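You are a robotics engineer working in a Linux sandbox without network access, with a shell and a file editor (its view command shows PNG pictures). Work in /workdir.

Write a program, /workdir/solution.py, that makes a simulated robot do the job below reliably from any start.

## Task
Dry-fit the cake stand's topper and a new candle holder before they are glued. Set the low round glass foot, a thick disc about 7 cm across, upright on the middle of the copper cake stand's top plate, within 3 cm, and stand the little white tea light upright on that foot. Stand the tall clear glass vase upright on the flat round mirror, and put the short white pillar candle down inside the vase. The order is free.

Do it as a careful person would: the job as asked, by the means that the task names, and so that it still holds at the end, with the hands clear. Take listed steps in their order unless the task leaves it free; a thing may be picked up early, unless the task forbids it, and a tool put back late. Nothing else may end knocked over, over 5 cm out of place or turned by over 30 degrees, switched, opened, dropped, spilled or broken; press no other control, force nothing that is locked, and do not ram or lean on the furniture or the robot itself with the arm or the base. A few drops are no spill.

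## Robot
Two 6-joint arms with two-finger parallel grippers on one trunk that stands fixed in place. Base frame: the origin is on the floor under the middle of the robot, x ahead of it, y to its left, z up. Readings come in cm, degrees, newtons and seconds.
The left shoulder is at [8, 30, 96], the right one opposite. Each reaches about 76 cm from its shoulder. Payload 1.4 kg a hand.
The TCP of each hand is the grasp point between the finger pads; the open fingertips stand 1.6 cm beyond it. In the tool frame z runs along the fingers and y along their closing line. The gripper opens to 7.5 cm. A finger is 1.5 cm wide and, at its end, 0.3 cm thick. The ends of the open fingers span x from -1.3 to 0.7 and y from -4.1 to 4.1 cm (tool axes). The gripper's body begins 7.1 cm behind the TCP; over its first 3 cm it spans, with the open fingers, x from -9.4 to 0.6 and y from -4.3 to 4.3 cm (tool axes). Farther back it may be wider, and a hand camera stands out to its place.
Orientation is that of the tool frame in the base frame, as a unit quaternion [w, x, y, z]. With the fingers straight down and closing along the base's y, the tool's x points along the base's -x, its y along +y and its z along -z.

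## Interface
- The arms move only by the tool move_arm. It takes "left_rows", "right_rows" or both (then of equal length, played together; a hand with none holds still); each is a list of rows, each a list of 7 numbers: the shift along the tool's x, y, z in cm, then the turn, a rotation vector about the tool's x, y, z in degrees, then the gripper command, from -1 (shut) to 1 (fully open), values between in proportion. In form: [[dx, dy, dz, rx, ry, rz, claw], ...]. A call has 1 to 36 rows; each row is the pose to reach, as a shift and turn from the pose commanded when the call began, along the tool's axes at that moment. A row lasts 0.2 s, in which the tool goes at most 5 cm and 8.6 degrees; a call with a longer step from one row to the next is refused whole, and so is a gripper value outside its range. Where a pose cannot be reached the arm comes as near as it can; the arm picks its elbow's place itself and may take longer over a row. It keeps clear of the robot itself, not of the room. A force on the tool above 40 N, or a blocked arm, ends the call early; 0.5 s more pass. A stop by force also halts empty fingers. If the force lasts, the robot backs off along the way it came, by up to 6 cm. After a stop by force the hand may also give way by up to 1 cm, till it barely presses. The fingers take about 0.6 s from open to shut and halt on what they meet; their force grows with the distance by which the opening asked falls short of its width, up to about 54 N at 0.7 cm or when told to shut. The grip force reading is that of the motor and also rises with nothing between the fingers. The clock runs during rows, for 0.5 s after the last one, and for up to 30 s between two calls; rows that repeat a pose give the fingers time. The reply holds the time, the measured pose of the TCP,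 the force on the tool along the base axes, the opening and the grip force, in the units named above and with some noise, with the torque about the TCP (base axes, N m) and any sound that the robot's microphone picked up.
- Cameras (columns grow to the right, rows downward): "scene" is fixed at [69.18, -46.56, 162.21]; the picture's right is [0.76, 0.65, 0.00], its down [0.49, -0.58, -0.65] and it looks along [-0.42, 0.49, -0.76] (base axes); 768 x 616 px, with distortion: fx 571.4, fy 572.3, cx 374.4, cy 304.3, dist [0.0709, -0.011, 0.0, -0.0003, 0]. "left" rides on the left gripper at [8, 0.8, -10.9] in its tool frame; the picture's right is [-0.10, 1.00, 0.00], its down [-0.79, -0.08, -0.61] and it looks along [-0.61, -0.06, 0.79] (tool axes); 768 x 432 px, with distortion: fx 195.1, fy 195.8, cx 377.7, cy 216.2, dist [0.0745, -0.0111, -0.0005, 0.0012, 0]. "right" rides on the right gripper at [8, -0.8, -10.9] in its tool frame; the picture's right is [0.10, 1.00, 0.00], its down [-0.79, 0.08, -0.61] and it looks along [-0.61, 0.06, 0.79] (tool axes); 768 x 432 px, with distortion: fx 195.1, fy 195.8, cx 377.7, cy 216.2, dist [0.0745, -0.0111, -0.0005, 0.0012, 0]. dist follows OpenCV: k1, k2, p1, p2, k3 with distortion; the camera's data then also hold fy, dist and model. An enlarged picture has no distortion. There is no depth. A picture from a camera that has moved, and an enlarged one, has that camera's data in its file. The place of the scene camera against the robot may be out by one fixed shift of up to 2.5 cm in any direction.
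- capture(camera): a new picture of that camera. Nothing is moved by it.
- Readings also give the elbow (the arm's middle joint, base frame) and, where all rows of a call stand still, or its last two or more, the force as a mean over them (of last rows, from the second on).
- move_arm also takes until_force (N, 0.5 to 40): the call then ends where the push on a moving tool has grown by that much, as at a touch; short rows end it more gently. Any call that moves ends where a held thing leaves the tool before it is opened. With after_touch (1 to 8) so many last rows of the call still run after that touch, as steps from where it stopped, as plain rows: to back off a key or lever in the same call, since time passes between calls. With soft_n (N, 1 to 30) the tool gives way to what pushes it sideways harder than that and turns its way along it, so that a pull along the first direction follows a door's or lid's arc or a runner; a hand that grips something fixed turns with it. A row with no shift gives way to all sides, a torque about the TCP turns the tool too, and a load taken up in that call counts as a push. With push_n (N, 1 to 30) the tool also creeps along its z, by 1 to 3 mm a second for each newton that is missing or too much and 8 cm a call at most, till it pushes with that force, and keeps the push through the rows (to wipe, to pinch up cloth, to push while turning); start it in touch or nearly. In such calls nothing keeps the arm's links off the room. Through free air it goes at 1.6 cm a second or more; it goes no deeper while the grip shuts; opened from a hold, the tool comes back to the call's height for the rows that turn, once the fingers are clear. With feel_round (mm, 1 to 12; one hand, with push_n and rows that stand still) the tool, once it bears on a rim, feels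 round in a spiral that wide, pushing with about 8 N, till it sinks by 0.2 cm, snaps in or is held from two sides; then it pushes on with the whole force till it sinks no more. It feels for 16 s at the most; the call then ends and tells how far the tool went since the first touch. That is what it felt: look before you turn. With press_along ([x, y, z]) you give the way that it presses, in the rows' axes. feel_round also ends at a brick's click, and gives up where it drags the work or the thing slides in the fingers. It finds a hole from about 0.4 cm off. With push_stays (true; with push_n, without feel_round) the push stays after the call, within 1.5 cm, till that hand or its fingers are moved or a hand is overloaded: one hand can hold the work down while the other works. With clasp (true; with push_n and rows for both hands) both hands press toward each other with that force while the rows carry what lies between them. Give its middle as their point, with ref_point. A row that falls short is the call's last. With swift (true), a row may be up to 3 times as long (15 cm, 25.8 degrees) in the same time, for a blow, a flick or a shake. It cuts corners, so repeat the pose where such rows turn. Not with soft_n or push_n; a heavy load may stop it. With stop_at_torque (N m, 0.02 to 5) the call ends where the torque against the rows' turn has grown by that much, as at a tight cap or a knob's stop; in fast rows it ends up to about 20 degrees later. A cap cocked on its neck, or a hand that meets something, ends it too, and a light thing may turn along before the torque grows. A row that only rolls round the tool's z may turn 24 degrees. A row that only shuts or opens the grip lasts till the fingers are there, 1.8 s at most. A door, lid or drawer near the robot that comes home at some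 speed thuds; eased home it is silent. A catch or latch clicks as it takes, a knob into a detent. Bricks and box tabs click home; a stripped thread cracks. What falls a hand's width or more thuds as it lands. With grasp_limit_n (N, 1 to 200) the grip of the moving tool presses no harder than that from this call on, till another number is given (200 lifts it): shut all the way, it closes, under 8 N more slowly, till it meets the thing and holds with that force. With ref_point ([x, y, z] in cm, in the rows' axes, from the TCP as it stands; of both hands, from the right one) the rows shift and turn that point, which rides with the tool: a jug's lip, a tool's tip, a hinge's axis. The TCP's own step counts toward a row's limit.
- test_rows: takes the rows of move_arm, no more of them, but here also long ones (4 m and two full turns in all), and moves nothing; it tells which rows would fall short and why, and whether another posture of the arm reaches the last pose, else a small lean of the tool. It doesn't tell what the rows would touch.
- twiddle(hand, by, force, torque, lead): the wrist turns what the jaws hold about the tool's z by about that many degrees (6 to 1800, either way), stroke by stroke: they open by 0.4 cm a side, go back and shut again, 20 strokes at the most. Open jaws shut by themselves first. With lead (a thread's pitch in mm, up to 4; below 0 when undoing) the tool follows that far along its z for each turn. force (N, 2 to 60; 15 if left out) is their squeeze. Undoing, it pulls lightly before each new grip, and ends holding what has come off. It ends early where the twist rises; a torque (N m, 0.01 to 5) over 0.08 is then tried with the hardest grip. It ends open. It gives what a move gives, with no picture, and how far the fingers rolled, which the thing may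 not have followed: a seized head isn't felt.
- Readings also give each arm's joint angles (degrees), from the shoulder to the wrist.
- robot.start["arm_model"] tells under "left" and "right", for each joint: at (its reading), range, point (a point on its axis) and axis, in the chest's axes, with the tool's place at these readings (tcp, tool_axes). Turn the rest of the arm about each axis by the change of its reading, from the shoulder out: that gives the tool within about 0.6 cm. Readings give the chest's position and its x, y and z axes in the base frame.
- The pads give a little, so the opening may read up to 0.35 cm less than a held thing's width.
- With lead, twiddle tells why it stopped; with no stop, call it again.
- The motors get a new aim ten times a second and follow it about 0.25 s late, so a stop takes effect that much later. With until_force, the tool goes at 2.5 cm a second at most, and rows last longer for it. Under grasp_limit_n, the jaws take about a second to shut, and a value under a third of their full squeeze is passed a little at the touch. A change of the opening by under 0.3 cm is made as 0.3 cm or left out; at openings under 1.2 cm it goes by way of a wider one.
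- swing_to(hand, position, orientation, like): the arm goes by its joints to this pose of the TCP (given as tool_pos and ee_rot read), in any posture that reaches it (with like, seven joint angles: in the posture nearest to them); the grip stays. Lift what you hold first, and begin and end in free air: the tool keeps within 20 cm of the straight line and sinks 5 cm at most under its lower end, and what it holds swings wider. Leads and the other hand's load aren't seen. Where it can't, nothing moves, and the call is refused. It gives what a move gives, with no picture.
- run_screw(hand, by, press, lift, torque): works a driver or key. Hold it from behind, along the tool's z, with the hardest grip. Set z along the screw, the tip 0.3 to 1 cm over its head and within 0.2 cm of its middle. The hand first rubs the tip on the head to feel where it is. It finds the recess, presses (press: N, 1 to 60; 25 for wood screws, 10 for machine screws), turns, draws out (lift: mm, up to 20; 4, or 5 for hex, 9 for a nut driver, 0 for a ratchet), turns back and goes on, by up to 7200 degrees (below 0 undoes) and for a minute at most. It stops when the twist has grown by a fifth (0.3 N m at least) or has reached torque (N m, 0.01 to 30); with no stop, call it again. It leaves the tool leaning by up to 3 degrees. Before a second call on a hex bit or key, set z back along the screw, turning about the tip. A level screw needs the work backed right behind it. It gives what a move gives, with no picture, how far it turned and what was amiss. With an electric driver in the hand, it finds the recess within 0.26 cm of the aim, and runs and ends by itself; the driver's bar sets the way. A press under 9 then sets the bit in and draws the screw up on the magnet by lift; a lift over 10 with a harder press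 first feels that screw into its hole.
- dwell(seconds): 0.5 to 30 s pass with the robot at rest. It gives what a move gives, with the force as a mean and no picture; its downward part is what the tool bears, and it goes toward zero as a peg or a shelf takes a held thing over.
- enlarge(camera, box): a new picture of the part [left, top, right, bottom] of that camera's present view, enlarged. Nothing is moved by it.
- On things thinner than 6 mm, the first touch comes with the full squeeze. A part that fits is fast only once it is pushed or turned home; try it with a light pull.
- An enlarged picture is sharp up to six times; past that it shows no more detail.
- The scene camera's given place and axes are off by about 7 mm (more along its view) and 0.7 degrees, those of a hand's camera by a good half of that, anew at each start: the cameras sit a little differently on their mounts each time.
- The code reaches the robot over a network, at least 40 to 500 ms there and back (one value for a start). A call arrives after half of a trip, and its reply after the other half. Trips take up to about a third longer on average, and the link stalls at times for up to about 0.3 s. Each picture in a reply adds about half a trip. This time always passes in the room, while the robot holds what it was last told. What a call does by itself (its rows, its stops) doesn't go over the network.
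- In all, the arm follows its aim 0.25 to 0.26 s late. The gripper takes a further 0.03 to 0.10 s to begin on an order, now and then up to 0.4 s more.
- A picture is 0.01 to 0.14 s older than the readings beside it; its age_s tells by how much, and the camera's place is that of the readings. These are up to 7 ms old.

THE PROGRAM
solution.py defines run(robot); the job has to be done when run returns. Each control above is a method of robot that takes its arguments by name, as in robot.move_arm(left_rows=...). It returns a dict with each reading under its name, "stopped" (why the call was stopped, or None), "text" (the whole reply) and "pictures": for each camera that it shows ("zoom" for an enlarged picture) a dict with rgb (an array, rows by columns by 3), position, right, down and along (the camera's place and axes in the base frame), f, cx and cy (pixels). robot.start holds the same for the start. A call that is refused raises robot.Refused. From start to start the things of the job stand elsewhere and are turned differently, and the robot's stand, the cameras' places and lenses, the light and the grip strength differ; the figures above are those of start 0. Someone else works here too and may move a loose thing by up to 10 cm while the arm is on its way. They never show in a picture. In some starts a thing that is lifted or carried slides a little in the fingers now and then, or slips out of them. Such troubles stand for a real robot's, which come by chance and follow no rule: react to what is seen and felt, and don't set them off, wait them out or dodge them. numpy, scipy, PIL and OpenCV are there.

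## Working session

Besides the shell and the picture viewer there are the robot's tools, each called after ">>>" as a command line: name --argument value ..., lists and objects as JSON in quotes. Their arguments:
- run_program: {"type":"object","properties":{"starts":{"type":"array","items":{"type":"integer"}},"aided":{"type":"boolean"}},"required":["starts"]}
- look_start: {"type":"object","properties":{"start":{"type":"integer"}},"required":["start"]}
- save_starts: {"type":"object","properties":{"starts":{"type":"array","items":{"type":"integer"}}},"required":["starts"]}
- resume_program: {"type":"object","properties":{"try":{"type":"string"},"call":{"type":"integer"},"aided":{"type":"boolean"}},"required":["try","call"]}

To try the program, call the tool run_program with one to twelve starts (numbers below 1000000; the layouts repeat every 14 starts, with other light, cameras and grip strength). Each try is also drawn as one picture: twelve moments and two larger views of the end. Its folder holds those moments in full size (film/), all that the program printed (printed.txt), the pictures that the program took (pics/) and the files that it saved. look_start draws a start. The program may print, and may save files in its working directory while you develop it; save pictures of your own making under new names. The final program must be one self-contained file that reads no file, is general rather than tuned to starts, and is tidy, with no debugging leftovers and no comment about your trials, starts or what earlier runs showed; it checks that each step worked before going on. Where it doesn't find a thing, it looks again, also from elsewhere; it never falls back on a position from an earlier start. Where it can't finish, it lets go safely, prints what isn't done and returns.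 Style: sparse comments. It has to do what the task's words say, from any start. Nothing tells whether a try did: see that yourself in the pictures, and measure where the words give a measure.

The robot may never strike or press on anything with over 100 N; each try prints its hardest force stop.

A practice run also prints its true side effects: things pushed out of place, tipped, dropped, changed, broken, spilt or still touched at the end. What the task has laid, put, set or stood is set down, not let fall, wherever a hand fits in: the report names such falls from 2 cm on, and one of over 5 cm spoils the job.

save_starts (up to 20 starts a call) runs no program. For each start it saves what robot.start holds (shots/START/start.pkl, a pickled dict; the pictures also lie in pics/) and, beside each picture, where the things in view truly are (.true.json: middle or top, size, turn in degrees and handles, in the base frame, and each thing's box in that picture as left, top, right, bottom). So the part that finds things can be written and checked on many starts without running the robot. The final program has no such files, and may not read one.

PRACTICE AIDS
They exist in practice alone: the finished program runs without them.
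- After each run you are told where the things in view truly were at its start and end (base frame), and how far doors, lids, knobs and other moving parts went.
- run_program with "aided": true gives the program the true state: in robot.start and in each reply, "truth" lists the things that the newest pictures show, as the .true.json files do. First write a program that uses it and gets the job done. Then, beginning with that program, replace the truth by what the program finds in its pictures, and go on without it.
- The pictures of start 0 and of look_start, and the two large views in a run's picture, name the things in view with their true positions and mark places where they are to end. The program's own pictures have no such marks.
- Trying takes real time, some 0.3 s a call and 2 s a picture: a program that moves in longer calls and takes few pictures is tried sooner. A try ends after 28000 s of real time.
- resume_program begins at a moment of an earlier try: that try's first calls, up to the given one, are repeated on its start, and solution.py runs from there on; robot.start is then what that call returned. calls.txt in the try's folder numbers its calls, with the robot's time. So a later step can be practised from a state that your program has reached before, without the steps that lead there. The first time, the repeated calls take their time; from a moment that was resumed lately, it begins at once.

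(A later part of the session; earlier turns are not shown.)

```bash
cd /workdir && cat m/j_job.py
```

```text
from i_eyes import *
# ---------------------------------------------------------------- the job

ATTEMPTS = 8
MOVES = 10


def above(pose, height):
    return shift(height * Z) @ pose


def holds(arm):
    least, most = arm.grip.width
    return least < arm.read("grip_width") < most and arm.read("grip_force") > 5


def check_grip(arm, thing):
    if not holds(arm):
        raise Trouble(f"the fingers do not hold the {thing.name}")


class Job:
    def __init__(self, robot):
        self.room = Room()
        self.arms = [Arm(robot, hand, self.room) for hand in HANDS]
        self.eyes = Eyes(robot, self.room, self.arms)
        self.troubles = (Trouble, robot.Refused)
        self.origin = None

    def inspect(self, arm, thing):
        """Looks at a thing, the load and the tall things around; gives a shift of the aim, or None if any was moved."""
        room, eyes = self.room, self.eyes
        wide = eyes.hand_view(arm)
        if arm.load:
            arm.load.pose = arm.pose @ arm.hold
        close = eyes.close_views(arm, wide, thing, arm.load or thing)
        if arm.load:
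            measure_hold(arm, close)
        seen = eyes.locate(thing, close)
        loose = [other for other in (room.vase, room.candle)
                 if other not in (thing, arm.load) and other in room.undone() and not other.missing]
        if not seen and thing.place[2] < TABLE + 2:
            wide, loose = enlarged(arm.robot, arm.hand, wide, thing.box(11), 2), [thing, *loose]
        if loose and eyes.notice_moves(loose, [wide, eyes.scene_view()]):
            return None
        if not (seen or arm.load):
            raise Trouble(f"the {thing.name} is not where it was")
        return shift(aim_error(thing, close[0], arm.sure))

    def reach_for(self, move):
        """Brings the fingers to a thing; gives its pose as the hand sees it, or None if things were moved."""
        arm, thing, grip = move.arm, move.thing, move.grip
        arm.grip = grip
        arm.set_fingers(grip.opening)
        arm.travel(above(thing.pose @ move.grasp, grip.rise))
        arm.settle(above(thing.pose @ move.grasp, grip.rise), 0.5)
        nudge = self.inspect(arm, thing)
        if nudge is None:
            return None
        goal = nudge @ thing.pose @ move.grasp
        arm.glide(above(goal, 0.73 * grip.rise))
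        arm.settle(above(goal, 0.73 * grip.rise))
        arm.glide(above(goal, -grip.press))
        if not grip.press and norm((arm.pose - goal)[:3, 3]) < 1.7:
            arm.settle(goal, tries=2)
        if norm((arm.pose - goal)[:3, 3]) > 1.1:
            raise Trouble(f"the fingers did not get to the {thing.name}")
        return nudge @ thing.pose

    def take(self, move, pose):
        arm, thing = move.arm, move.thing
        hold = inv(arm.pose) @ pose
        arm.set_fingers(0, arm.grip.force)
        check_grip(arm, thing)
        hold[1, 3] = inv(move.grasp)[1, 3]
        arm.load, arm.hold, self.origin = thing, hold, thing.pose
        lifted = above(arm.pose, min(3, arm.grip.rise))
        arm.glide(lifted)
        arm.settle(lifted, 0.5)
        check_grip(arm, thing)

    def bring(self, arm, support):
        """Carries the load over the support; gives the pose that sets it down and the height of the hand above that."""
        for _ in range(4):
            cost, grasp = best_release(arm, arm.load, support, inv(arm.hold))
            if cost == np.inf:
                break
            arm.travel(above(*release_poses(support, grasp)))
            arm.settle(above(*release_poses(support, grasp)), 0.5)
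            check_grip(arm, arm.load)
            before = arm.hold
            nudge = self.inspect(arm, support)
            if nudge is not None:
                goal, rise = release_poses(support, grasp @ before @ inv(arm.hold))
                return nudge @ goal, rise
        raise Trouble(f"the {arm.load.name} cannot be brought to the {support.name}")

    def lower(self, arm, goal, rise):
        """Lowers the load in stages, and comes up again if it is held up on the way."""
        arm.glide(above(goal, rise - 1.2))
        arm.settle(above(goal, rise - 1.2))
        for height in sorted({max(0.2, rise - 2 * HOVER), 0.2}, reverse=True):
            arm.glide(above(goal, height))
            if arm.pose[2, 3] > goal[2, 3] + height + 1.8:
                arm.glide(above(goal, rise))
                raise Trouble(f"the {arm.load.name} does not go down")
        check_grip(arm, arm.load)

    def set_down(self, arm, goal):
        """Hands the load's weight to what is under it, lets go and lifts the hand."""
        arm.lag = np.zeros(6)
        arm.glide(above(goal, -0.5))
        self.let_go(arm, min(arm.grip.opening, arm.read("grip_width") + 3))

    def let_go(self, arm, *openings):
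        thing, pose = arm.load, arm.pose
        thing.pose = shift((pose @ arm.hold)[:3, 3])
        for opening in openings:
            arm.set_fingers(opening)
        arm.load, arm.lag = None, np.zeros(6)
        arm.glide(above(pose, arm.grip.rise))

    def deliver(self, arm):
        thing, support = arm.load, self.room.goals[arm.load]
        goal, rise = self.bring(arm, support)
        self.lower(arm, goal, rise)
        if support.mouth:
            self.let_go(arm, arm.read("grip_width") + 0.85, 4.8)
        else:
            self.set_down(arm, goal)
        thing.pose[2, 3] = support.top[2]
        self.check_placed(thing, self.eyes.close_views(arm, self.eyes.hand_view(arm), thing))

    def shift_aside(self, arm, way):
        thing, goal = arm.load, shift(way) @ self.origin @ inv(arm.hold)
        arm.glide(above(goal, arm.grip.rise))
        check_grip(arm, thing)
        self.set_down(arm, goal)
        thing.pose[2, 3] = self.origin[2, 3]
        if not self.eyes.locate(thing, self.eyes.close_views(arm, self.eyes.hand_view(arm), thing)):
            raise Trouble(f"the {thing.name} is not seen where it was put")

    def carry_out(self, move):
        for other in self.arms:
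            if other is not move.arm:
                other.park()
        pose = self.reach_for(move)
        if pose is not None:
            self.take(move, pose)
            if move.aside is None:
                self.deliver(move.arm)
            else:
                self.shift_aside(move.arm, move.aside)

    def check_placed(self, thing, views):
        support = self.room.goals[thing]
        if not (self.eyes.locate(thing, views) and thing.stands_on(support)):
            raise Trouble(f"the {thing.name} is not seen on the {support.name}")

    def put_back(self, arm):
        grip = arm.grip
        goals = self.origin @ HEADINGS @ inv(arm.hold)
        goal = goals[stance_costs(arm, goals, grip.rise, grip.opening, [arm.load], arm.load).argmin()]
        arm.travel(above(goal, grip.rise))
        arm.settle(above(goal, grip.rise), 0.5)
        self.set_down(arm, goal)

    def recover(self, arm):
        """Brings an arm to rest; a load that it still holds goes back to where it stood."""
        if arm.load and holds(arm):
            self.put_back(arm)
        elif arm.load:
            arm.load.pose, arm.load.missing, arm.load = None, True, None
        elif arm.opening == 0:
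            arm.set_fingers(min(OPEN, arm.read("grip_width") + 2))
        if arm.gaps(arm.joints).min() < 3:
            arm.glide(above(arm.pose, 4))
        arm.park()
        arm.set_fingers(OPEN)

    def take_stock(self):
        """Finds all things anew, with the arms out of the way."""
        room, eyes = self.room, self.eyes
        if eyes.chart is None:
            return eyes.survey()
        for arm in self.arms:
            self.recover(arm)
        views = eyes.look_around()
        for thing in room.things:
            lost = thing.missing or thing in room.needed and not (
                eyes.locate(thing, views) or eyes.locate(thing, eyes.scene_close(thing)))
            # Glare can hide the clear foot on the copper plate.
            if lost and not eyes.search(thing, views) and not (thing is room.foot and thing.stands_on(room.stand)):
                thing.missing = True

    def confirm(self):
        """Looks at the finished work with both hands clear of it."""
        for arm in self.arms:
            arm.park()
        for thing in (self.room.vase, self.room.candle, self.room.light):
            self.check_placed(thing, self.eyes.scene_close(thing))

    def advance(self):
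        """Makes the next move."""
        move = next_move(self.arms, self.room)
        if not move:
            raise Trouble("not seen: " + ", ".join(thing.name for thing in self.room.needed if thing.missing))
        try:
            if not move.arm:
                raise Trouble(f"no hand has room to get at the {move.thing.name}")
            self.carry_out(move)
        except self.troubles:
            move.thing.mishaps += 1
            raise

    def attempt(self):
        self.take_stock()
        if any(thing.missing for thing in self.room.things):
            self.take_stock()
        for moves in range(MOVES):
            if not self.room.undone():
                return self.confirm() if moves else None
            self.advance()
        raise Trouble("the things do not stay in place")

    def work(self):
        for _ in range(ATTEMPTS):
            try:
                self.attempt()
                break
            except self.troubles as trouble:
                print(trouble)
        for arm in self.arms:
            try:
                self.recover(arm)
            except self.troubles as trouble:
                print(trouble)
        for thing in self.room.undone():
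            print(f"not done: the {thing.name} is not seen on the {self.room.goals[thing].name}")


def run(robot):
    Job(robot).work()
```

```bash
cd /workdir && cat m/f_plan.py
```

```text
from e_arm import *
# ---------------------------------------------------------------- choosing how to move a thing

HEADINGS = turn(Z, np.radians(np.arange(0, 360, 10)))
HOVER = 2.8


@dataclass
class Grip:
    """How a thing is taken: a point of the tool is brought to a point of the thing."""
    on_tool: tuple
    on_thing: list                  # the choices
    best_pitch: float
    opening: float
    width: tuple                    # least and most that the fingers read while they hold it
    force: float
    rise: float                     # how far above the grasp the hand comes and goes
    press: float = 0.0              # how far beyond the table the fingertips are aimed

    def choices(self, pitches=range(-10, 61, 5), rolls=(0,)):
        """Tool poses in the thing's frame, and what each costs."""
        for point, pitch, roll in itertools.product(self.on_thing, pitches, rolls):
            cost = ((pitch - self.best_pitch) / 15) ** 2 + (roll / 3) ** 2 + 4 * point[0] ** 2
            yield shift(point) @ downward(0, *np.radians([pitch, roll])) @ shift(np.negative(self.on_tool)), cost


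GRIPS = {
    "vase": Grip((-1.2, 0, -1.2), [(0, 3.95, 17.7), (0, -3.95, 17.7)], 20, 3.4, (0.15, 1.2), 200, 5.5),
    "pillar candle": Grip((-0.2, 0, 1.3), [(0, 0, 7.9)], 25, OPEN, (4.9, 6.1), 200, 4.2),
    "glass foot": Grip((0.3, 0, 1.6), [(0, 0, 0.1)], 15, OPEN, (6.5, 7.3), 30, 4.5, press=0.8),
    "tea light": Grip((0, 0, 1.3), [(0, 0, 0.9)], 15, 5.8, (3.1, 4.1), 20, 4.5),
}
# Slimmer grips that will do for a short way just over the table.
PINCHES = {
    "glass foot": Grip((0, 0, 1.6), [(x, 0, 1.75) for x in (0, -0.8, 0.8)], 10, 5.2, (3.3, 4.6), 12, 1.8, press=0.5),
    "tea light": Grip((0, 0, 1.3), [(0, 0, 0.9)], 15, 5.3, (3.1, 4.1), 15, 3),
}


@dataclass
class Move:
    cost: float
    thing: Thing
    arm: Arm = None
    grip: Grip = None
    grasp: np.ndarray = None        # the tool in the thing's frame
    aside: np.ndarray = None        # the way, if the thing is only to be shifted on the table


def stance_costs(arm, tools, rise, opening, touched, held=None):
    """What it costs to stand at each tool pose and to rise from it; infinite where the arm can't."""
    joints = arm.solve(shift(np.linspace(0, rise, 3)[:, None] * Z)[:, None] @ tools)
    reserve = np.degrees(arm.slack(joints).min(0))
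    able = reserve > 1
    costs = np.full(len(tools), np.inf)
    if able.any():
        joints = joints[:, able]
        body, fingers = arm.bulk(joints, opening)
        gap = np.minimum(arm.room.gaps(body, [held]).min((0, 2)), arm.room.gaps(fingers, touched, table=False).min((0, 2)) + 0.5)
        stretch = (40 - np.degrees(joints[..., 2].min(0))).clip(0)
        costs[able] = (np.where(gap > 0.7, (4 - gap).clip(0) ** 2, np.inf) + ((8 - reserve[able]).clip(0) / 5) ** 2
                       + (stretch / 12) ** 2 + joints[0, :, 4] ** 2 + 0.5 * joints[0, :, 5] ** 2)
    return costs


def release_poses(support, grasps):
    """Tool poses that let go of a thing on the support, and how far above them the thing clears its top."""
    seated = shift(support.top) @ grasps
    short = np.clip(support.place[2] + support.mouth - seated[..., 2, 3].min(), 0, None)
    return shift(short * Z) @ seated, support.height + HOVER - support.seat - short


def best_release(arm, thing, support, grasp):
    """The cost of setting the thing on the support with this grasp, and the grasp turned to its best heading."""
    tools, rise = release_poses(support, HEADINGS @ grasp)
    touched = [thing, support, arm.room.goals.get(support)]
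    costs = stance_costs(arm, tools, rise, GRIPS[thing.name].opening, touched, thing)
    return costs.min(), HEADINGS[costs.argmin()] @ grasp


def best_move(arms, thing):
    grip, best = GRIPS[thing.name], Move(np.inf, thing)
    for arm, (grasp, cost) in itertools.product(arms, sorted(grip.choices(), key=lambda choice: choice[1])):
        cost += thing.mishaps * arm.random.uniform(0, 1.5)
        if cost < best.cost:
            costs = cost + stance_costs(arm, thing.pose @ HEADINGS @ grasp, grip.rise, grip.opening,
                                        [thing, *arm.room.beneath(thing)])
            if costs.min() < best.cost:
                costs += best_release(arm, thing, arm.room.goals[thing], grasp)[0]
            if costs.min() < best.cost:
                best = Move(costs.min(), thing, arm, grip, HEADINGS[costs.argmin()] @ grasp)
    return best


def best_shift(arms, thing):
    """How to pinch a hemmed-in thing and shift it to where it can be gripped properly."""
    room, start, grip, best = arms[0].room, thing.pose, PINCHES[thing.name], Move(np.inf, thing)
    grasps, leaning = zip(*grip.choices(range(-30, 56, 5), (0, -5, 5)))
    grasps, leaning = (HEADINGS[:, None] @ grasps).reshape(-1, 4, 4), np.tile(leaning, len(HEADINGS)) / 2
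    touched = [thing, *room.beneath(thing)]
    firsts = [leaning + thing.mishaps * arm.random.uniform(0, 1.5, len(grasps))
              + stance_costs(arm, start @ grasps, grip.rise, grip.opening, touched) for arm in arms]
    for length, way in itertools.product((3, 6, 9, 12), HEADINGS[::2, :3, 0]):
        steps = shift(np.linspace(0, length, 4)[:, None] * way) @ start
        gaps = room.gaps(placed(steps, thing.spheres()), [thing], table=False).min(1)
        thing.pose = steps[-1]
        onward = length / 2 + best_move(arms, thing).cost if gaps.min() >= min(gaps[0], 1) else np.inf
        thing.pose = start
        for arm, first in zip(arms, firsts):
            costs = first + onward
            for step in steps[1:]:
                left = costs < best.cost
                if left.any():
                    costs[left] += stance_costs(arm, step @ grasps[left], grip.rise, grip.opening, touched) / 3
            if costs.min() < best.cost:
                best = Move(costs.min(), thing, arm, grip, grasps[costs.argmin()], length * way)
    return best


def next_move(arms, room):
    """The first move of the order that leaves the hands the most room; things are shifted only where no order will do."""
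    known = {}

    def cheapest(shifting):
        undone = tuple(room.undone())
        if (undone, shifting) not in known:
            options = []
            for thing in undone:
                support, pose = room.goals[thing], thing.pose
                if not (thing.missing or support.missing or support in undone):
                    move = best_move(arms, thing)
                    if shifting and not move.arm and thing.name in PINCHES:
                        move = best_shift(arms, thing)
                    thing.pose = shift(support.top)
                    options.append((min(move.cost, 1000) + 0.99 * cheapest(shifting)[0], move))
                    thing.pose = pose
            known[undone, shifting] = min(options, key=lambda option: (not option[1].arm, option[0]), default=(0, None))
        return known[undone, shifting]

    return cheapest(shifting=cheapest(shifting=False)[0] > 500)[1]
```

```bash
cd /workdir && cat m/e_arm.py
```

```text
from c_room import *
# ---------------------------------------------------------------- moving an arm

FRICTION = np.radians([0.18, 0.48, 0.28, 0.18, 0.12, 0.18])
LIMIT_RESERVE = np.radians([20, 6, 8, 1.5, 7, 3.5])


def resample(path, shares, along=None):
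    along = np.linspace(0, 1, len(path)) if along is None else along
    return np.stack([np.interp(shares, along, column) for column in path.T], -1)


def straight(start, goal, count):
    way = untwist(inv(start) @ goal) * np.linspace(0, 1, count)[:, None]
    return start @ shift(way[:, :3]) @ turn(way[:, 3:])


class Arm:
    """Joint angles here are the true ones: those read, plus an offset that the hand camera measures."""

    def __init__(self, robot, hand, room):
        self.robot, self.hand, self.room = robot, hand, room
        self.side = 1 if hand == "left" else -1
        self.base = np.add(robot.start["chest position"], [*robot.start["arm_model"][hand]["point"][0][:2], 0])
        self.reply = robot.start
        self.aim = self.read_pose()
        self.given_mount = inv(self.aim) @ given_pose(robot.start["pictures"][hand])
        self.mount = self.given_mount
        self.offset = self.usual_offset = np.zeros(6)
        self.sure = False
        self.lag, self.sense = np.zeros(6), np.zeros(6)
        self.opening = OPEN
        self.grip = self.load = self.hold = None
        self.random = np.random.default_rng(0)

    def read(self, name):
        return self.reply[f"{self.hand}_{name}"]

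    def read_pose(self):
        pose = shift(self.read("tool_pos"))
        pose[:3, :3] = Rotation.from_quat(np.roll(self.read("ee_rot"), -1)).as_matrix()
        return pose

    def tool(self, joints):
        return link_frames(self.base, joints)[-1]

    def solve(self, pose):
        return solve_joints(self.base, pose)

    def slack(self, joints):
        return slack(joints - self.offset)

    @property
    def joints(self):
        return self.solve(self.read_pose()) + self.offset

    @property
    def pose(self):
        return self.tool(self.joints)

    def bulk(self, joints, opening=None):
        """The spheres of the arm without its fingers, and those of the fingers."""
        frames = link_frames(self.base, joints)
        fingers = finger_spheres(self.read("grip_width") if opening is None else opening)
        return np.concatenate([placed(frames[k], part) for k, part in BULK.items()], -2), placed(frames[-1], fingers)

    def gaps(self, joints):
        carried = [placed(self.tool(joints) @ self.hold, self.load.spheres())] if self.load else []
        return self.room.gaps(np.concatenate([*self.bulk(joints), *carried], -2), ignore=[self.load])

    def send(self, aims, **options):
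        steps = untwist(inv(self.aim) @ aims)
        rows = np.c_[steps[:, :3], np.degrees(steps[:, 3:]), np.full(len(steps), 2 * self.opening / OPEN - 1)]
        self.reply = self.robot.move_arm(**{f"{self.hand}_rows": rows.tolist()}, **options)
        self.aim = aims[-1]
        if self.reply["stopped"] or "out of reach" in self.reply["text"]:
            self.aim = self.read_pose()
            raise Trouble(f"the {self.hand} arm was stopped")

    def set_fingers(self, opening, force=200):
        self.opening = opening
        self.send(np.array([self.aim] * 2), grasp_limit_n=force)

    def follow(self, path):
        """Runs along a joint path, the slower the nearer to things, leading each joint by its friction."""
        path = resample(path, np.linspace(0, 1, 200))
        pace = np.clip(self.gaps(path[1:]).min(-1) / 1.5, 1, 2.2 if self.load else 3.5)
        aims = [self.solve(self.aim)]
        for before, after in zip(path, path[1:]):
            self.sense = np.clip(self.sense + (after - before) / np.radians(0.2), -1, 1)
            aims.append(after - self.offset + self.lag + self.sense * FRICTION)
        aims = np.clip(aims, LOWEST - LIMIT_RESERVE, HIGHEST + LIMIT_RESERVE)
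        poses = self.tool(aims)
        steps = untwist(inv(poses[:-1]) @ poses[1:])
        along = np.cumsum([0, *np.maximum(norm(steps[:, :3]) / pace, norm(steps[:, 3:]) / np.radians(6)) + 1e-9])
        speeds = np.array([1.0] if along[-1] < 0.5 else [0.25, 0.6, *np.ones(int(along[-1])), 0.6, 0.3, 0.1])
        poses = self.tool(resample(aims, np.cumsum(speeds) / speeds.sum() * along[-1], along))
        for part in np.array_split(poses, (len(poses) + 35) // 36):
            self.send(part)

    def glide(self, goal):
        """Moves the tool in a straight line."""
        path = self.solve(straight(self.pose, goal, 12))
        if self.slack(path[-1]) < -LIMIT_RESERVE.min():
            raise Trouble(f"the {self.hand} arm cannot reach that far")
        self.follow(path)

    def settle(self, goal, within=0.25, tries=3):
        """Works off what the tool trails behind a goal in free air."""
        weights = np.array([1, 1, 1, 10, 10, 10])
        for _ in range(tries):
            now, pose = self.joints, self.pose
            error = untwist(inv(pose) @ goal) * weights
            if norm(error) < within:
                break
            if norm(error) > 6:
                raise Trouble(f"the {self.hand} arm has not arrived")
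            effect = untwist(inv(pose) @ self.tool(now + 1e-3 * np.eye(6))) * weights * 1e3
            step = np.linalg.solve(effect @ effect.T + 12 * np.eye(6), effect @ error)
            self.lag = self.solve(self.aim) - (now - self.offset) - self.sense * FRICTION
            self.follow(np.array([now, now + 0.9 * step]))

    def route(self, goal):
        """A short joint path, found by bending the straight one, clear of the room and of the first joint's axis."""
        knots = np.linspace(self.joints, goal, 5)
        blend = resample(np.eye(5), np.linspace(0, 1, 33))
        bends = np.array([[0, 0.7, 1, 0.7, 0], [0, 1, 0.4, 0, 0], [0, 0, 0.4, 1, 0]]).T
        for spread, count in ((0, 1), (0.3, 120), (0.2, 60), (0.1, 60), (0.05, 60)):
            noise = self.random.normal(0, spread, (count, 3, 6)) * [0.5, 1, 1, 1, 0.5, 0.5]
            noise[0] = 0
            tries = knots + bends @ noise
            tries[:, 1:-1] = tries[:, 1:-1].clip(LOWEST + self.offset + 0.03, HIGHEST + self.offset - 0.03)
            paths = blend @ tries
            tools = self.tool(paths)
            gaps = np.minimum(self.gaps(paths).min(-1), norm((apply(tools, -WRIST_TO_TCP[None])[..., 0, :] - self.base)[..., :2]) - 10)
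            steps = norm(np.diff(tools[..., :3, 3], axis=1)) + 10 * norm(np.diff(paths, axis=1))
            strain = 3 * (3.5 - gaps).clip(0) ** 2
            if self.load:
                strain += 10 * (1 - (tools @ self.hold)[..., 2, 2])
            best = np.argmin((steps * (1 + strain[:, 1:] + strain[:, :-1])).sum(1))
            knots, gaps = tries[best], gaps[best]
            if not spread and gaps.min() > min(3, gaps[0] - 0.05, gaps[-1] - 0.05):
                break
        if gaps.min() < min(1.5, gaps[0] - 0.3, gaps[-1] - 0.3):
            raise Trouble(f"there is no free way for the {self.hand} arm")
        return knots

    def travel(self, goal):
        if not self.load:
            self.lag, self.offset = np.zeros(6), self.usual_offset
        if norm(self.solve(goal) - self.joints) > 0.04:
            self.follow(self.route(self.solve(goal)))

    def rise(self):
        """Lifts the hand over everything: aside as little as needed, then straight up."""
        now, ways = self.pose, []
        heading = np.arctan2(*(now[:2, 3] - self.base[:2])[::-1])
        for step, pitch in itertools.product(grid(np.arange(-6, 1, 1.5), np.arange(-6, 9.1, 1.5), [0]).reshape(-1, 3),
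                                             np.radians([15, 22, 30])):
            aside = shift(step) @ now
            top = shift([*aside[:2, 3], 107]) @ downward(heading, pitch)
            path = self.solve(np.concatenate([straight(now, aside, 4), straight(aside, top, 10)]))
            if self.slack(path[4:]).min() > 0:
                gaps = self.gaps(path)
                strain = 3 * ((2.5 - gaps[4:]).clip(0) ** 2).max(1).sum() + 30 * (gaps[0].clip(None, 1.5) - gaps[1:4]).clip(0).max()
                ways.append((norm(step) + 5 * pitch + strain, path))
        if not ways:
            raise Trouble(f"the {self.hand} hand cannot be lifted")
        path = min(ways, key=lambda way: way[0])[1]
        self.follow(path[:4])
        self.follow(path[4:])

    def outlook(self, swing, reach=34, height=107, pitch=20, spin=0):
        """A pose above everything; swing counts in degrees toward the other arm."""
        heading = -self.side * np.radians(swing)
        place = [self.base[0] + reach * np.cos(heading), self.base[1] + reach * np.sin(heading), height]
        return shift(place) @ downward(heading, np.radians(pitch)) @ turn(Z, np.radians(spin))

    def park(self):
        self.travel(self.outlook(-50, reach=26))
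```

```bash
cd /workdir && cat m/a_geom.py m/b_kin.py m/c_room.py
```

```text
"""Sets the glass foot and the tea light on the cake stand, and the vase with the candle on the mirror."""
import itertools
from dataclasses import dataclass

import cv2
import numpy as np
from scipy import ndimage
from scipy.optimize import least_squares
from scipy.spatial.transform import Rotation

TABLE = 76.0
HANDS = ("right", "left")
X, Y, Z = np.eye(3)


class Trouble(Exception):
    """A step did not work."""


# ---------------------------------------------------------------- geometry (cm, radians, 4 x 4 poses)

def shift(by):
    by = np.asarray(by, float)
    pose = np.tile(np.eye(4), by.shape[:-1] + (1, 1))
    pose[..., :3, 3] = by
    return pose


def turn(axis, angle=1.0):
    vector = np.asarray(angle, float)[..., None] * axis
    pose = np.tile(np.eye(4), vector.shape[:-1] + (1, 1))
    pose[..., :3, :3] = Rotation.from_rotvec(vector.reshape(-1, 3)).as_matrix().reshape(pose[..., :3, :3].shape)
    return pose


def twist(six):
    return shift(six[:3]) @ turn(six[3:])


def untwist(pose):
    return np.concatenate([pose[..., :3, 3], Rotation.from_matrix(pose[..., :3, :3]).as_rotvec()], -1)


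def inv(pose):
    return np.linalg.inv(pose)


def apply(pose, points):
    return points @ pose[..., :3, :3].swapaxes(-1, -2) + pose[..., :3, 3].reshape(pose.shape[:-2] + (1,) * (pose.ndim > 2) + (3,))


def norm(vectors):
    return np.linalg.norm(vectors, axis=-1)


def grid(*axes):
    return np.stack(np.meshgrid(*axes, indexing="ij"), -1)


def downward(heading, pitch, roll=0.0):
    """Tool orientation: fingers down, leaning by pitch toward the heading and by roll along the closing line."""
    return turn(Z, heading) @ turn(X, roll) @ turn(Y, np.pi - np.asarray(pitch))


def given_pose(picture):
    pose = shift(picture["position"])
    pose[:3, :3] = Rotation.from_matrix(np.array([picture[axis] for axis in ("right", "down", "along")]).T).as_matrix()
    return pose
from a_geom import *
# ---------------------------------------------------------------- the arm's kinematics and bulk

LINK_STEPS = np.array([[0, 0, 0], [2, 0, 0], [0, 0, 26.4], [-6, 0, 24.5], [0, 0, 7.41], [0, 0, 0]])
LINK_AXES = np.array([Z, Y, Y, Y, X, Z])
WRIST_TO_TCP = np.array([4.4, 0, 16.62])
LOWEST = np.radians([-100, -60, 24, -86, -80, -114])
HIGHEST = np.radians([100, 110, 160, 86, 80, 114])
OPEN = 7.5


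def link_frames(base, joints):
    """The frames of the six links, then of the TCP."""
    frames = [shift(base)]
    for k, (step, axis) in enumerate(zip(LINK_STEPS, LINK_AXES)):
        frames.append(frames[-1] @ shift(step) @ turn(axis, joints[..., k]))
    return frames[1:] + [frames[-1] @ shift(WRIST_TO_TCP)]


def solve_joints(base, pose):
    """Joint angles for TCP poses, elbow up; a pose out of reach gives angles beyond the limits."""
    wrist = pose[..., :3, 3] - pose[..., :3, :3] @ WRIST_TO_TCP - base
    swing = np.arctan2(wrist[..., 1], wrist[..., 0])
    m = turn(Z, -swing) @ pose
    slope = np.arctan2(m[..., 0, 2], m[..., 2, 2]) % (2 * np.pi)
    out = norm(wrist[..., :2]) - LINK_STEPS[1, 0] - LINK_STEPS[4, 2] * np.sin(slope)
    up = wrist[..., 2] - LINK_STEPS[4, 2] * np.cos(slope)
    upper, fore = norm(LINK_STEPS[2:4])
    bend = np.arccos(np.clip((out ** 2 + up ** 2 - upper ** 2 - fore ** 2) / (2 * upper * fore), -1, 1))
    shoulder = np.arctan2(out, up) - np.arctan2(fore * np.sin(bend), upper + fore * np.cos(bend))
    elbow = bend - np.arctan2(LINK_STEPS[3, 0], LINK_STEPS[3, 2])
    return np.stack([swing, shoulder, elbow, slope - shoulder - elbow,
                     -np.arcsin(m[..., 1, 2].clip(-1, 1)), np.arctan2(m[..., 1, 0], m[..., 1, 1])], -1)


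def slack(joints):
    """How far the joints stay from their nearest limit."""
    return np.minimum(joints - LOWEST, HIGHEST - joints).min(-1)


# Spheres (x, y, z, radius) in the frames of link_frames.
BULK = {
    1: np.linspace([0, 0, 9, 4.2], [0, 0, 26.4, 4.2], 5),
    2: np.vstack([np.linspace([-5.5, 0, 4, 3.8], [-6, 0, 24.5, 3.8], 7), [-2, 0, 2, 4.5]]),
    3: np.array([[0, 0, 3.5, 3.8], [-3.5, 0, 7.4, 3.4], [-7, 0, 7.4, 3.4]]),
    6: np.vstack([[[x, y, -8.2, 1.9] for x in (-0.9, -4.4, -7.9) for y in (-2.8, 0, 2.8)],
                  [[-4.4, 0, -11.8, 3.3], [-8.2, 0, -10.3, 1.9], [-4.4, 0, -16, 3.5], [8.9, 0, -12.1, 2.4]],
                  np.linspace([0, 0, -12.3, 1.2], [6, 0, -12.3, 1.2], 4)]),
}
FINGER = np.vstack([[[0.1, 0.15, 1.2, 0.5], [0, 0.3, 0.1, 0.7], [-1.2, 0.3, 0, 0.6], [-0.1, 0.4, -1.4, 0.85],
                     [-2.2, 0.4, -1.4, 0.85]],
                    np.linspace([-0.2, 0.7, -3.1, 1], [-4.2, 0.7, -3.1, 1], 3),
                    np.linspace([-0.4, 1, -4.8, 1.2], [-6.2, 1, -4.8, 1.2], 3),
                    np.linspace([0, 1.8, -6.5, 0.9], [-8.7, 1.8, -6.5, 0.9], 6)])


def finger_spheres(opening):
    finger = FINGER + [0, opening / 2, 0, 0]
    return np.vstack([finger, finger * [1, -1, 1, 1]])


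def placed(frame, spheres):
    centres = apply(frame, spheres[:, :3])
    return np.concatenate([centres, np.broadcast_to(spheres[:, 3:], centres.shape[:-1] + (1,))], -1)
from b_kin import *
# ---------------------------------------------------------------- the things and the room

@dataclass(eq=False)
class Thing:
    """A round thing; its frame lies in the middle of its underside."""
    name: str
    bulk: list                      # cylinders: radius, bottom, top
    outline: list                   # convex pieces: how much greyer than the table, and (radius, height) pairs
    least: float                    # the likeness from which it counts as seen
    seat: float = 0.0               # height of the surface that another thing stands on
    play: float = 0.0               # how far from its middle that thing may stand
    mouth: float = 0.0              # how low the TCP can go over it
    rough: float = 0.0              # how far its true outline strays from the round one
    pose: np.ndarray = None
    missing: bool = True
    mishaps: int = 0

    @property
    def radius(self):
        return max(part[0] for part in self.bulk)

    @property
    def height(self):
        return self.bulk[-1][2]

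    @property
    def place(self):
        return self.pose[:3, 3]

    @property
    def top(self):
        return self.place + self.seat * Z

    def stands_on(self, other):
        if self.missing or other.missing:
            return False
        off = self.place - other.top
        return norm(off[:2]) < other.play and abs(off[2]) < 1

    def box(self, margin):
        side = self.radius + margin
        return apply(self.pose, grid([-side, side], [-side, side], [-1, self.height + 1]).reshape(-1, 3))

    def spheres(self):
        """Small spheres that line the thing from within."""
        rings = []
        for radius, bottom, top in self.bulk:
            size = min(0.8, (top - bottom) / 2)
            for z in np.linspace(bottom + size, top - size, int((top - bottom) / 4) + 1):
                rings.append(np.c_[circle(radius - size, z, 8), np.full(8, size)])
        return np.vstack(rings)


def circle(radius, z, count):
    angles = np.arange(count) * 2 * np.pi / count
    return np.stack([radius * np.cos(angles), radius * np.sin(angles), np.full(count, z)], -1)


def cylinder_gap(spheres, x, y, radius, bottom, top):
    side = np.hypot(spheres[..., 0] - x, spheres[..., 1] - y) - radius
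    end = np.maximum(bottom - spheres[..., 2], spheres[..., 2] - top)
    return np.hypot(side.clip(0), end.clip(0)) + np.maximum(side, end).clip(None, 0) - spheres[..., 3]


class Room:
    """The things of the job, and the tall ones that stand in its way."""

    def __init__(self):
        self.stand = Thing("cake stand", [(4.4, 0, 21), (10.2, 9.5, 11.4), (8.1, 21, 22.9)],
                           [(-0.3, [(7.85, 22.7)]), (-0.3, [(9.95, 10.9)])], 0.13, seat=21.6, play=2.7, rough=0.3)
        self.mirror = Thing("mirror", [(6.35, 0, 0.3)], [(1, [(6.35, 0.3)])], 0.33, seat=0.3, play=2)
        self.vase = Thing("vase", [(4.1, 0, 18)], [(1, [(4.05, 0.1), (4.05, 18)]), (0, [(4, 0.1)]), (0, [(3.95, 18)])],
                          0.17, seat=0.9, play=1.8, mouth=18.3)
        self.candle = Thing("pillar candle", [(2.9, 0, 9.4)],
                            [(1, [(2.8, 0.1), (2.8, 9.1)]), (1, [(2.82, 9.1)]), (0.5, [(2.05, 8.45)])], 0.21)
        self.foot = Thing("glass foot", [(3.6, 0, 1.7), (2.2, 1.7, 2.45)],
                          [(1, [(3.6, 0.25), (2.95, 1.8), (2.1, 2.5)]), (0, [(3.62, 0.06)])], 0.21, seat=2.45, play=1.5)
        self.light = Thing("tea light", [(1.9, 0, 1.7), (0.5, 1.7, 3.6)],
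                           [(0.5, [(1.85, 0.15), (1.85, 1.7)]), (1, [(1.85, 1.7)]), (0.5, [(1.62, 1.7)])], 0.27)
        holders = [Thing("candle holder", [(4.4, 0, top)], [(-1, [(3.95, top)]), (0.5, [(4.25, top - 10.7), (4.25, top)])], 0.15)
                   for top in (19.6, 23.6)]
        spool = Thing("ribbon spool", [(4.8, 0, 5.9)], [(-0.5, [(4.7, 5.8)]), (-0.5, [(1.25, 5.8)]), (0.5, [(4.75, 0.1)])], 0.18)
        self.needed = [self.stand, self.mirror, self.vase, self.candle, self.foot, self.light]
        self.things = [*holders, spool, *self.needed]
        self.goals = {self.vase: self.mirror, self.candle: self.vase, self.foot: self.stand, self.light: self.foot}
        self.stacks = [(self.stand, self.foot, self.light), (self.mirror, self.vase, self.candle)]

    def stack_of(self, thing):
        return next((stack for stack in self.stacks if thing in stack), (thing,))

    def beneath(self, thing):
        """What a thing may touch where it stands."""
        return [self.mirror, *([self.stand] if thing.place[2] > TABLE + 20 else [])]

    def undone(self):
        return [thing for thing, support in self.goals.items() if not thing.stands_on(support)]

    def gaps(self, spheres, ignore=(), table=True):
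        """How far spheres stay from the trunk, the table and the things."""
        x, z, size = spheres[..., 0], spheres[..., 2], spheres[..., 3]
        gap = np.minimum(np.maximum(x - 14, z - 89.5) - size, cylinder_gap(spheres, 0, 0, 6, 0, 200))
        if table:
            gap = np.minimum(gap, z - TABLE - size)
        for thing in self.things:
            if thing.pose is not None and thing not in ignore:
                px, py, pz = thing.place
                for radius, bottom, top in thing.bulk:
                    gap = np.minimum(gap, cylinder_gap(spheres, px, py, radius, pz + bottom, pz + top))
        return gap
```

```bash
cd /workdir && cat m/d_view.py m/h_find.py m/i_eyes.py
```

```text
from c_room import *
# ---------------------------------------------------------------- pictures

MAP_SIZE = (320, 240)


class View:
    """A picture with the pose of its camera, and with what hides parts of it."""

    def __init__(self, picture, pose, cover=(), filled=1):
        self.rgb, self.pose, self.cover, self.filled = picture["rgb"], pose, cover, filled
        self.focal = np.array([picture["f"], picture.get("fy", picture["f"])])
        self.centre = np.array([picture["cx"], picture["cy"]])
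        self.dist = np.array(picture.get("dist", np.zeros(5)))
        self.size = np.array(self.rgb.shape[1::-1])
        self.layers = {}

    @property
    def eye(self):
        return self.pose[:3, 3]

    def seen_from(self, other):
        """The same picture with the pose and the cover of another view."""
        self.pose, self.cover, self.layers = other.pose, other.cover, {}
        return self

    def project(self, points):
        local = (points - self.eye) @ self.pose[:3, :3]
        flat = local[..., :2] / local[..., 2:].clip(1e-3)
        if self.dist.any():
            k1, k2, p1, p2, _ = self.dist
            r2 = (flat ** 2).sum(-1, keepdims=True).clip(0, 5)
            flat = flat * (1 + r2 * (k1 + k2 * r2) + 2 * (flat @ [[p2], [p1]]).clip(-0.1, 0.1)) + r2 * [p2, p1]
        return flat * self.focal + self.centre

    def rays(self, points):
        local = (points - self.eye) @ self.pose[:3, :3]
        return local / norm(local)[..., None]

    def sample(self, image, pixels, outside=0.0):
        flat = pixels.reshape(-1, 2).clip(-9, 30000).astype(np.float32)
        rows = np.pad(flat, ((0, -len(flat) % 1000), (0, 0))).reshape(-1, 1000, 2)
        values = cv2.remap(image, rows, None, cv2.INTER_LINEAR, borderValue=[outside] * 4)
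        return values.reshape(-1, *image.shape[2:])[:len(flat)].reshape(pixels.shape[:-1] + image.shape[2:])

    def clear(self):
        """A small map of the picture: 1 where it shows the room, 0 where something covers it."""
        if "clear" not in self.layers:
            pixels = (grid(*(np.linspace(0, 1, n) for n in MAP_SIZE[::-1]))[..., ::-1] * (self.size - 1)).reshape(-1, 1, 2)
            matrix = np.c_[np.r_[np.diag(self.focal), [[0, 0]]], [*self.centre, 1]]
            rays = np.c_[cv2.undistortPoints(pixels, matrix, self.dist)[:, 0], np.ones(len(pixels))]
            rays = rays / norm(rays)[:, None] @ self.pose[:3, :3].T
            free = np.ones(len(rays), np.float32)
            for *centre, radius in self.cover:
                span = norm(centre - self.eye)
                if span > 1.5 * radius:
                    free[rays @ (centre - self.eye) > np.sqrt(span ** 2 - radius ** 2)] = 0
            self.layers["clear"] = free.reshape(MAP_SIZE[::-1]) * self.filled
        return self.layers["clear"]

    def clearness(self, pixels):
        return self.sample(self.clear(), pixels * (np.array(MAP_SIZE) - 1) / (self.size - 1))

    def shows(self, points):
        return self.clearness(self.project(points)) > 0.9

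    def light(self):
        return np.log(self.rgb.astype(np.float32) + 10)

    def edges(self, blur, pixels):
        """At each pixel: the doubled angle of an edge times its saturated strength, then the way it gets greyer."""
        blur = 2 ** (np.round(2 * np.log2(np.clip(blur, 1, 40))) / 2)
        size = tuple(self.size // max(1, int(blur / 2.5)))
        scale = size / self.size
        if blur not in self.layers:
            wide, fine = blur * scale[0], max(1.0, 0.4 * blur * scale[0])
            pair = self.light() @ np.float32([[0.3, -1], [0.4, 0], [0.3, 1]])
            pair = cv2.GaussianBlur(cv2.resize(pair, size, interpolation=cv2.INTER_AREA), (0, 0), fine)
            gx, gy = (cv2.Sobel(pair, -1, *order, scale=fine / 8) for order in ((1, 0), (0, 1)))
            power = gx ** 2 + gy ** 2 + np.float32([0.008, 0.005]) ** 2
            lines = np.dstack([gx[..., 0] ** 2 - gy[..., 0] ** 2, 2 * gx[..., 0] * gy[..., 0]]) / power[..., :1]
            greyer = np.dstack([gx[..., 1], gy[..., 1]]) / np.sqrt(power[..., 1:])
            field = np.dstack([lines, greyer]) * cv2.resize(self.clear(), size)[..., None]
            field = cv2.GaussianBlur(field, (0, 0), 0.6 * wide) - cv2.blur(field, (int(4 * wide) * 2 + 1,) * 2)
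            self.layers[blur] = (100 * field + 128.5).clip(0, 255).astype(np.uint8)
        return (self.sample(self.layers[blur], (pixels + 0.5) * scale - 0.5, 128) - np.float32(128)) / 100

    def support(self, points, steps, outer, leeway):
        """How well the picture bears out short strokes in space, 1 at best, and what share of them it shows.

        A stroke marked as outer has a thing to its left (in the picture) that is greyer than the table.
        """
        pixels = self.project(points)
        stroke = self.project(points + 0.1 * steps) - pixels
        length = norm(stroke) + 1e-9
        tx, ty = stroke[..., 0] / length, stroke[..., 1] / length
        field = self.edges(leeway * self.focal[0] / np.median(norm(points - self.eye)), pixels)
        fit = field[..., 0] * (ty ** 2 - tx ** 2) - 2 * field[..., 1] * tx * ty
        fit = fit + outer * (field[..., 2] * ty - field[..., 3] * tx)
        length /= length.sum(-1, keepdims=True)
        return (fit * length).sum(-1), (self.clearness(pixels) * length).sum(-1)


def climb(score, spread, leeways, count=300):
    """The parameters near zero with the best score(parameters, leeway), by ever closer random tries."""
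    random, best = np.random.default_rng(0), np.zeros(len(spread))
    for leeway in leeways:
        for closer in (1, 0.5, 0.25):
            tries = best + random.normal(0, closer * leeway / leeways[0], (count, len(spread))) * spread
            tries[0] = best
            scores = score(tries, leeway) - 0.003 * ((tries / spread) ** 2).sum(1)
            best = tries[scores.argmax()]
    return best


def enlarged(robot, camera, view, points, zoom=6):
    """One sharp picture of the part of a view that holds the points, stitched from enlargements of at least that zoom."""
    pixels = view.project(points)
    low, high = pixels.min(0).clip(0, view.size), pixels.max(0).clip(0, view.size)
    if (high - low).min() < 8:
        return view
    counts = np.ceil((high - low) * zoom / view.size).astype(int)
    step = (high - low) / counts
    half = 0.53 * view.size * max(1 / 6, (step / view.size).max())
    tiles = []
    for index in np.ndindex(*counts):
        middle = np.clip(low + (np.array(index) + 0.5) * step, half.clip(0, view.size / 2),
                         (view.size - half).clip(view.size / 2))
        box = np.r_[(middle - half).clip(0), (middle + half).clip(0, view.size)]
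        tiles.append(robot.enlarge(camera=camera, box=box.round().astype(int).tolist())["pictures"]["zoom"])
    focal = tiles[0]["f"]
    spans = np.array([(np.array([[0, 0], tile["rgb"].shape[1::-1]]) - [tile["cx"], tile["cy"]]) * focal / tile["f"]
                      for tile in tiles])
    corner = spans[:, 0].min(0)
    size = tuple(np.round(spans[:, 1].max(0) - corner).astype(int))
    total, weight = np.zeros(size[::-1] + (3,), np.float32), np.zeros(size[::-1], np.float32)
    for tile, span in zip(tiles, spans):
        warp = np.c_[np.eye(2) * focal / tile["f"], span[0] - corner]
        inside = ndimage.distance_transform_cdt(np.pad(np.ones(tile["rgb"].shape[:2]), 1))[1:-1, 1:-1]
        inside = cv2.warpAffine(inside.astype(np.float32), warp, size)
        total += cv2.warpAffine(tile["rgb"], warp, size, borderMode=cv2.BORDER_REPLICATE) * inside[..., None]
        weight += inside
    picture = {"rgb": (total / (weight[..., None] + 1e-6)).round().astype(np.uint8),
               "f": focal, "cx": -corner[0], "cy": -corner[1]}
    return View(picture, view.pose, view.cover, cv2.erode(cv2.resize(weight, MAP_SIZE), None) > 0)
from g_calib import *
# ---------------------------------------------------------------- finding things by their outlines

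def strokes(outline, poses, eye, count):
    """Short strokes along a thing's outline as seen from the eye, for each of its poses."""
    local = apply(inv(poses), eye[None])[:, 0]
    away, above = norm(local[:, :2])[:, None] + 1e-6, local[:, 2:]
    frames = poses @ turn(Z, np.arctan2(local[:, 1], local[:, 0]))
    points, steps, tints = [], [], []
    for tint, profile in outline:
        r, z = np.array(profile, float).T
        grazing = np.arccos(np.clip((r[:-1] + np.diff(r) / np.diff(z) * (above - z[:-1])) / away, -1, 1))
        angles = np.c_[np.pi * (above < z[0]), grazing.repeat(2, 1), np.pi * (above > z[-1])]
        blend = resample(np.eye(2 * len(r)), np.linspace(0, 1, count * max(2, 2 * len(r) - 1) + 1)).T
        r, z, angles = r.repeat(2) @ blend, z.repeat(2) @ blend, angles @ blend
        half = np.stack([r * np.cos(angles), r * np.sin(angles), z + 0 * angles], -1)
        line = apply(frames, np.concatenate([half, half[:, -2::-1] * [1, -1, 1]], 1))
        points.append(line[:, :-1])
        steps.append(np.diff(line, axis=1))
        tints.append(np.full(line.shape[1] - 1, tint))
    return np.concatenate(points, 1), np.concatenate(steps, 1), np.concatenate(tints)


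def likeness(thing, poses, views, leeway):
    """How well the views bear out the thing at each pose. Glare can blind a view, so the better ones count more."""
    count, leeway = int(np.clip(2.5 / leeway, 4, 16)), max(leeway, thing.rough)
    fit, shown = np.stack([view.support(*strokes(thing.outline, poses, view.eye, count), leeway) for view in views], 1)
    weights = np.linspace(1, 0.4, len(views))[np.argsort(-fit, 0).argsort(0)]
    return (weights * fit).sum(0) / ((weights * shown).sum(0) + 0.3 * np.sqrt(weights.sum(0)))


def sightings(thing, views, places):
    """The best fits of the upright thing on a grid of places, as (likeness, place)."""
    step = norm(places[0, 1] - places[0, 0])
    coarse = np.concatenate([likeness(thing, shift(part), views, 0.6 * step)
                             for part in np.array_split(places.reshape(-1, 3), places.size // 4000 + 1)])
    coarse = coarse.reshape(places.shape[:2])
    peaks = coarse == ndimage.maximum_filter(coarse, 3)
    for place in places[peaks][np.argsort(-coarse[peaks])[:2 + len(places) // 6]]:
        move = climb(lambda moves, leeway: likeness(thing, shift(place + moves @ [X, Y]), views, leeway),
                     np.full(2, 0.6 * step), (0.25, 0.12), 25)
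        place = place + move @ [X, Y]
        yield sum(likeness(thing, shift([place]), views, leeway)[0] for leeway in (0.25, 0.12)) / 2, place


def patch(middle, reach):
    steps = np.linspace(-reach, reach, int(13 + 1.6 * reach))
    return middle + grid(steps, steps, [0])[:, :, 0]


def aim_error(thing, view, sure):
    """How far a hand's view has a thing from its place; a camera that is unsure of its own may also be off in height."""
    def score(moves, leeway):
        return likeness(thing, shift(moves) @ thing.pose, [view], leeway)

    move = climb(score, np.array([0.3, 0.3, 1e-3 if sure else 0.25]), (0.2, 0.1, 0.05), 80)
    return move * (score(move[None], 0.1)[0] > 0.8 * thing.least)


def measure_hold(arm, views):
    """Finds how the load has slid and turned in the fingers."""
    tool = arm.pose
    pinch, side = apply(tool, np.array(arm.grip.on_tool)), tool[:3, 1]
    axes = np.array([np.cross(side, Z), side, Z])

    def poses(moves):
        return shift(pinch + moves[:, :3] @ axes) @ turn(moves[:, 3:] @ axes[:2]) @ shift(-pinch) @ tool @ arm.hold

    def score(moves, leeway):
        return likeness(arm.load, poses(moves), views, leeway)

    sink, lean = (0.6, 0.07) if arm.load.height > 5 else (0.25, 0.03)
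    move = climb(score, np.array([0.25, 0.2, sink, lean / 2, lean]), (0.4, 0.2, 0.1), 200)[None]
    if score(move, 0.15)[0] > 0.6 * arm.load.least:
        arm.hold = inv(tool) @ poses(move)[0]
from h_find import *
# ---------------------------------------------------------------- looking

WORK_BOX = grid([22, 80], [-42, 44], [TABLE, TABLE + 14]).reshape(-1, 3)
WORK_PLACES = grid(np.arange(22, 82, 0.8), np.arange(-42, 50, 0.8), [TABLE])[:, :, 0]
FINGER_BOX = grid([-3, 3], [-6, 6], [-2.5, 3]).reshape(-1, 3)
OUTLOOKS = {"right": [(5, 36, 107, 22, -30), (35, 40, 105, 22, 0), (30, 44, 106, 28, 60), (55, 44, 106, 28, 50)],
            "left": [(30, 38, 108, 28, 0), (50, 40, 106, 28, -10), (50, 44, 106, 30, -60), (60, 48, 106, 32, -70)]}


class Eyes:
    def __init__(self, robot, room, arms):
        self.robot, self.room, self.arms = robot, room, arms
        self.given = self.pose = given_pose(robot.start["pictures"]["scene"])
        self.chart = None
        self.rounds = 0

    def scene_view(self, points=WORK_BOX, zoom=2.4):
        picture = self.robot.capture(camera="scene")["pictures"]["scene"]
        cover = np.vstack([part for arm in self.arms for part in arm.bulk(arm.joints)])
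        return enlarged(self.robot, "scene", View(picture, self.pose, cover), points, zoom)

    def scene_close(self, thing):
        return [self.scene_view(thing.box(2.5), 1)]

    def hand_view(self, arm):
        """A picture from where the arm stands; it also tells the arm where that truly is."""
        shot = Shot(arm)
        arm.sure = shot.tie(self.chart, (16, 4), 2 * Shot.WANDER if arm.load else Shot.WANDER)
        arm.offset = shot.offset
        return shot.view()

    def close_views(self, arm, wide, *things):
        """The things, enlarged from the hand's view and from the scene camera."""
        points = np.vstack([thing.box(2.5) for thing in things])
        return [enlarged(self.robot, arm.hand, wide, points, 1), self.scene_view(points, 1)]

    def outlooks(self, arm):
        """Poses to look from; after the first round they stray a little."""
        for usual in OUTLOOKS[arm.hand]:
            strayed = arm.outlook(*(usual + np.clip(self.rounds - 1, 0, 2) * arm.random.uniform(-1, 1, 5) * [3, 1.5, 0, 2, 10]))
            joints = arm.solve(strayed)
            yield strayed if arm.slack(joints) > 0.03 and arm.gaps(joints).min() > 3 else arm.outlook(*usual)

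    def survey(self):
        """Lifts the arms one by one, ties all cameras to the table's grain and finds the things."""
        shots, wide = [], []
        self.rounds += 1
        for arm in self.arms:
            arm.set_fingers(0)
            arm.rise()
            arm.set_fingers(OPEN)
            tips = []
            for pose in self.outlooks(arm):
                arm.travel(pose)
                shots.append(Shot(arm))
                wide.append(enlarged(self.robot, arm.hand, shots[-1].view(), WORK_BOX, 2))
                tips.append(enlarged(self.robot, arm.hand, View(shots[-1].picture, arm.given_mount), FINGER_BOX, 1))
            arm.park()
            measure_mount(arm, tips)
            scene = self.scene_view()
            chart = grain(scene)[0]
            tied = [shot for shot in shots if shot.tie(chart, (56, 10, 4), Shot.OFFSET)]
            if not any(shot.arm is arm for shot in tied):
                raise Trouble(f"the {arm.hand} camera cannot be tied to the table")
            scene.pose = self.pose = adjust(self.given, self.pose, tied)
            views = [scene] + [view.seen_from(shot.view()) for shot, view in zip(shots, wide) if shot in tied]
            self.search(self.room.stand, views)
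        self.chart = sum(grain(view)[0] for view in [scene, *views])
        for thing in self.room.things:
            self.search(thing, views)

    def look_around(self):
        """Views of the whole table from above, from other places each time; the arms end parked."""
        views = []
        self.rounds += 1
        for arm in self.arms:
            for pose in self.outlooks(arm):
                arm.travel(pose)
                view = self.hand_view(arm)
                if arm.sure:
                    views.append(enlarged(self.robot, arm.hand, view, WORK_BOX, 2))
            arm.park()
        return [self.scene_view(), *views]

    def best_sighting(self, thing, views, grids):
        """The likeness and place of the best fit that leaves room for the other things."""
        others = [other for other in self.room.things if not other.missing and other not in self.room.stack_of(thing)]
        found = [sighting for places in grids for sighting in sightings(thing, views, places)]
        free = [(fit, place) for fit, place in found
                if all(norm(place - other.place) > 0.8 * (thing.bulk[0][0] + other.bulk[0][0]) for other in others)]
        return max(free, key=lambda sighting: sighting[0], default=(0, None))

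    def search(self, thing, views):
        """Looks for a thing all over the table and on what it belongs on; tells whether it is seen."""
        stack = self.room.stack_of(thing)
        seats = [patch(lower.top, lower.bulk[-1][0]) for lower in stack[:stack.index(thing)] if not lower.missing]
        fit, place = self.best_sighting(thing, views, [WORK_PLACES, *seats])
        if fit > thing.least:
            thing.pose, thing.missing = shift(place), False
        return fit > thing.least

    def locate(self, thing, views, reach=2.4):
        """Looks for a thing near its last place; tells whether it is seen."""
        fit, place = self.best_sighting(thing, views, [patch(thing.place, reach)])
        if fit > thing.least:
            thing.pose = shift(place)
        return fit > thing.least

    def notice_moves(self, things, views):
        """Follows things that someone has moved across the table; tells whether there were any."""
        moved = False
        for thing in things:
            here = self.best_sighting(thing, views, [patch(thing.place, 1.6)])[0]
            if here < 1.3 * thing.least:
                fit, place = self.best_sighting(thing, views, [patch([*thing.place[:2], TABLE], 12)])
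                if fit > max(thing.least, 1.6 * here):
                    thing.pose, moved = shift(place), True
        return moved
```

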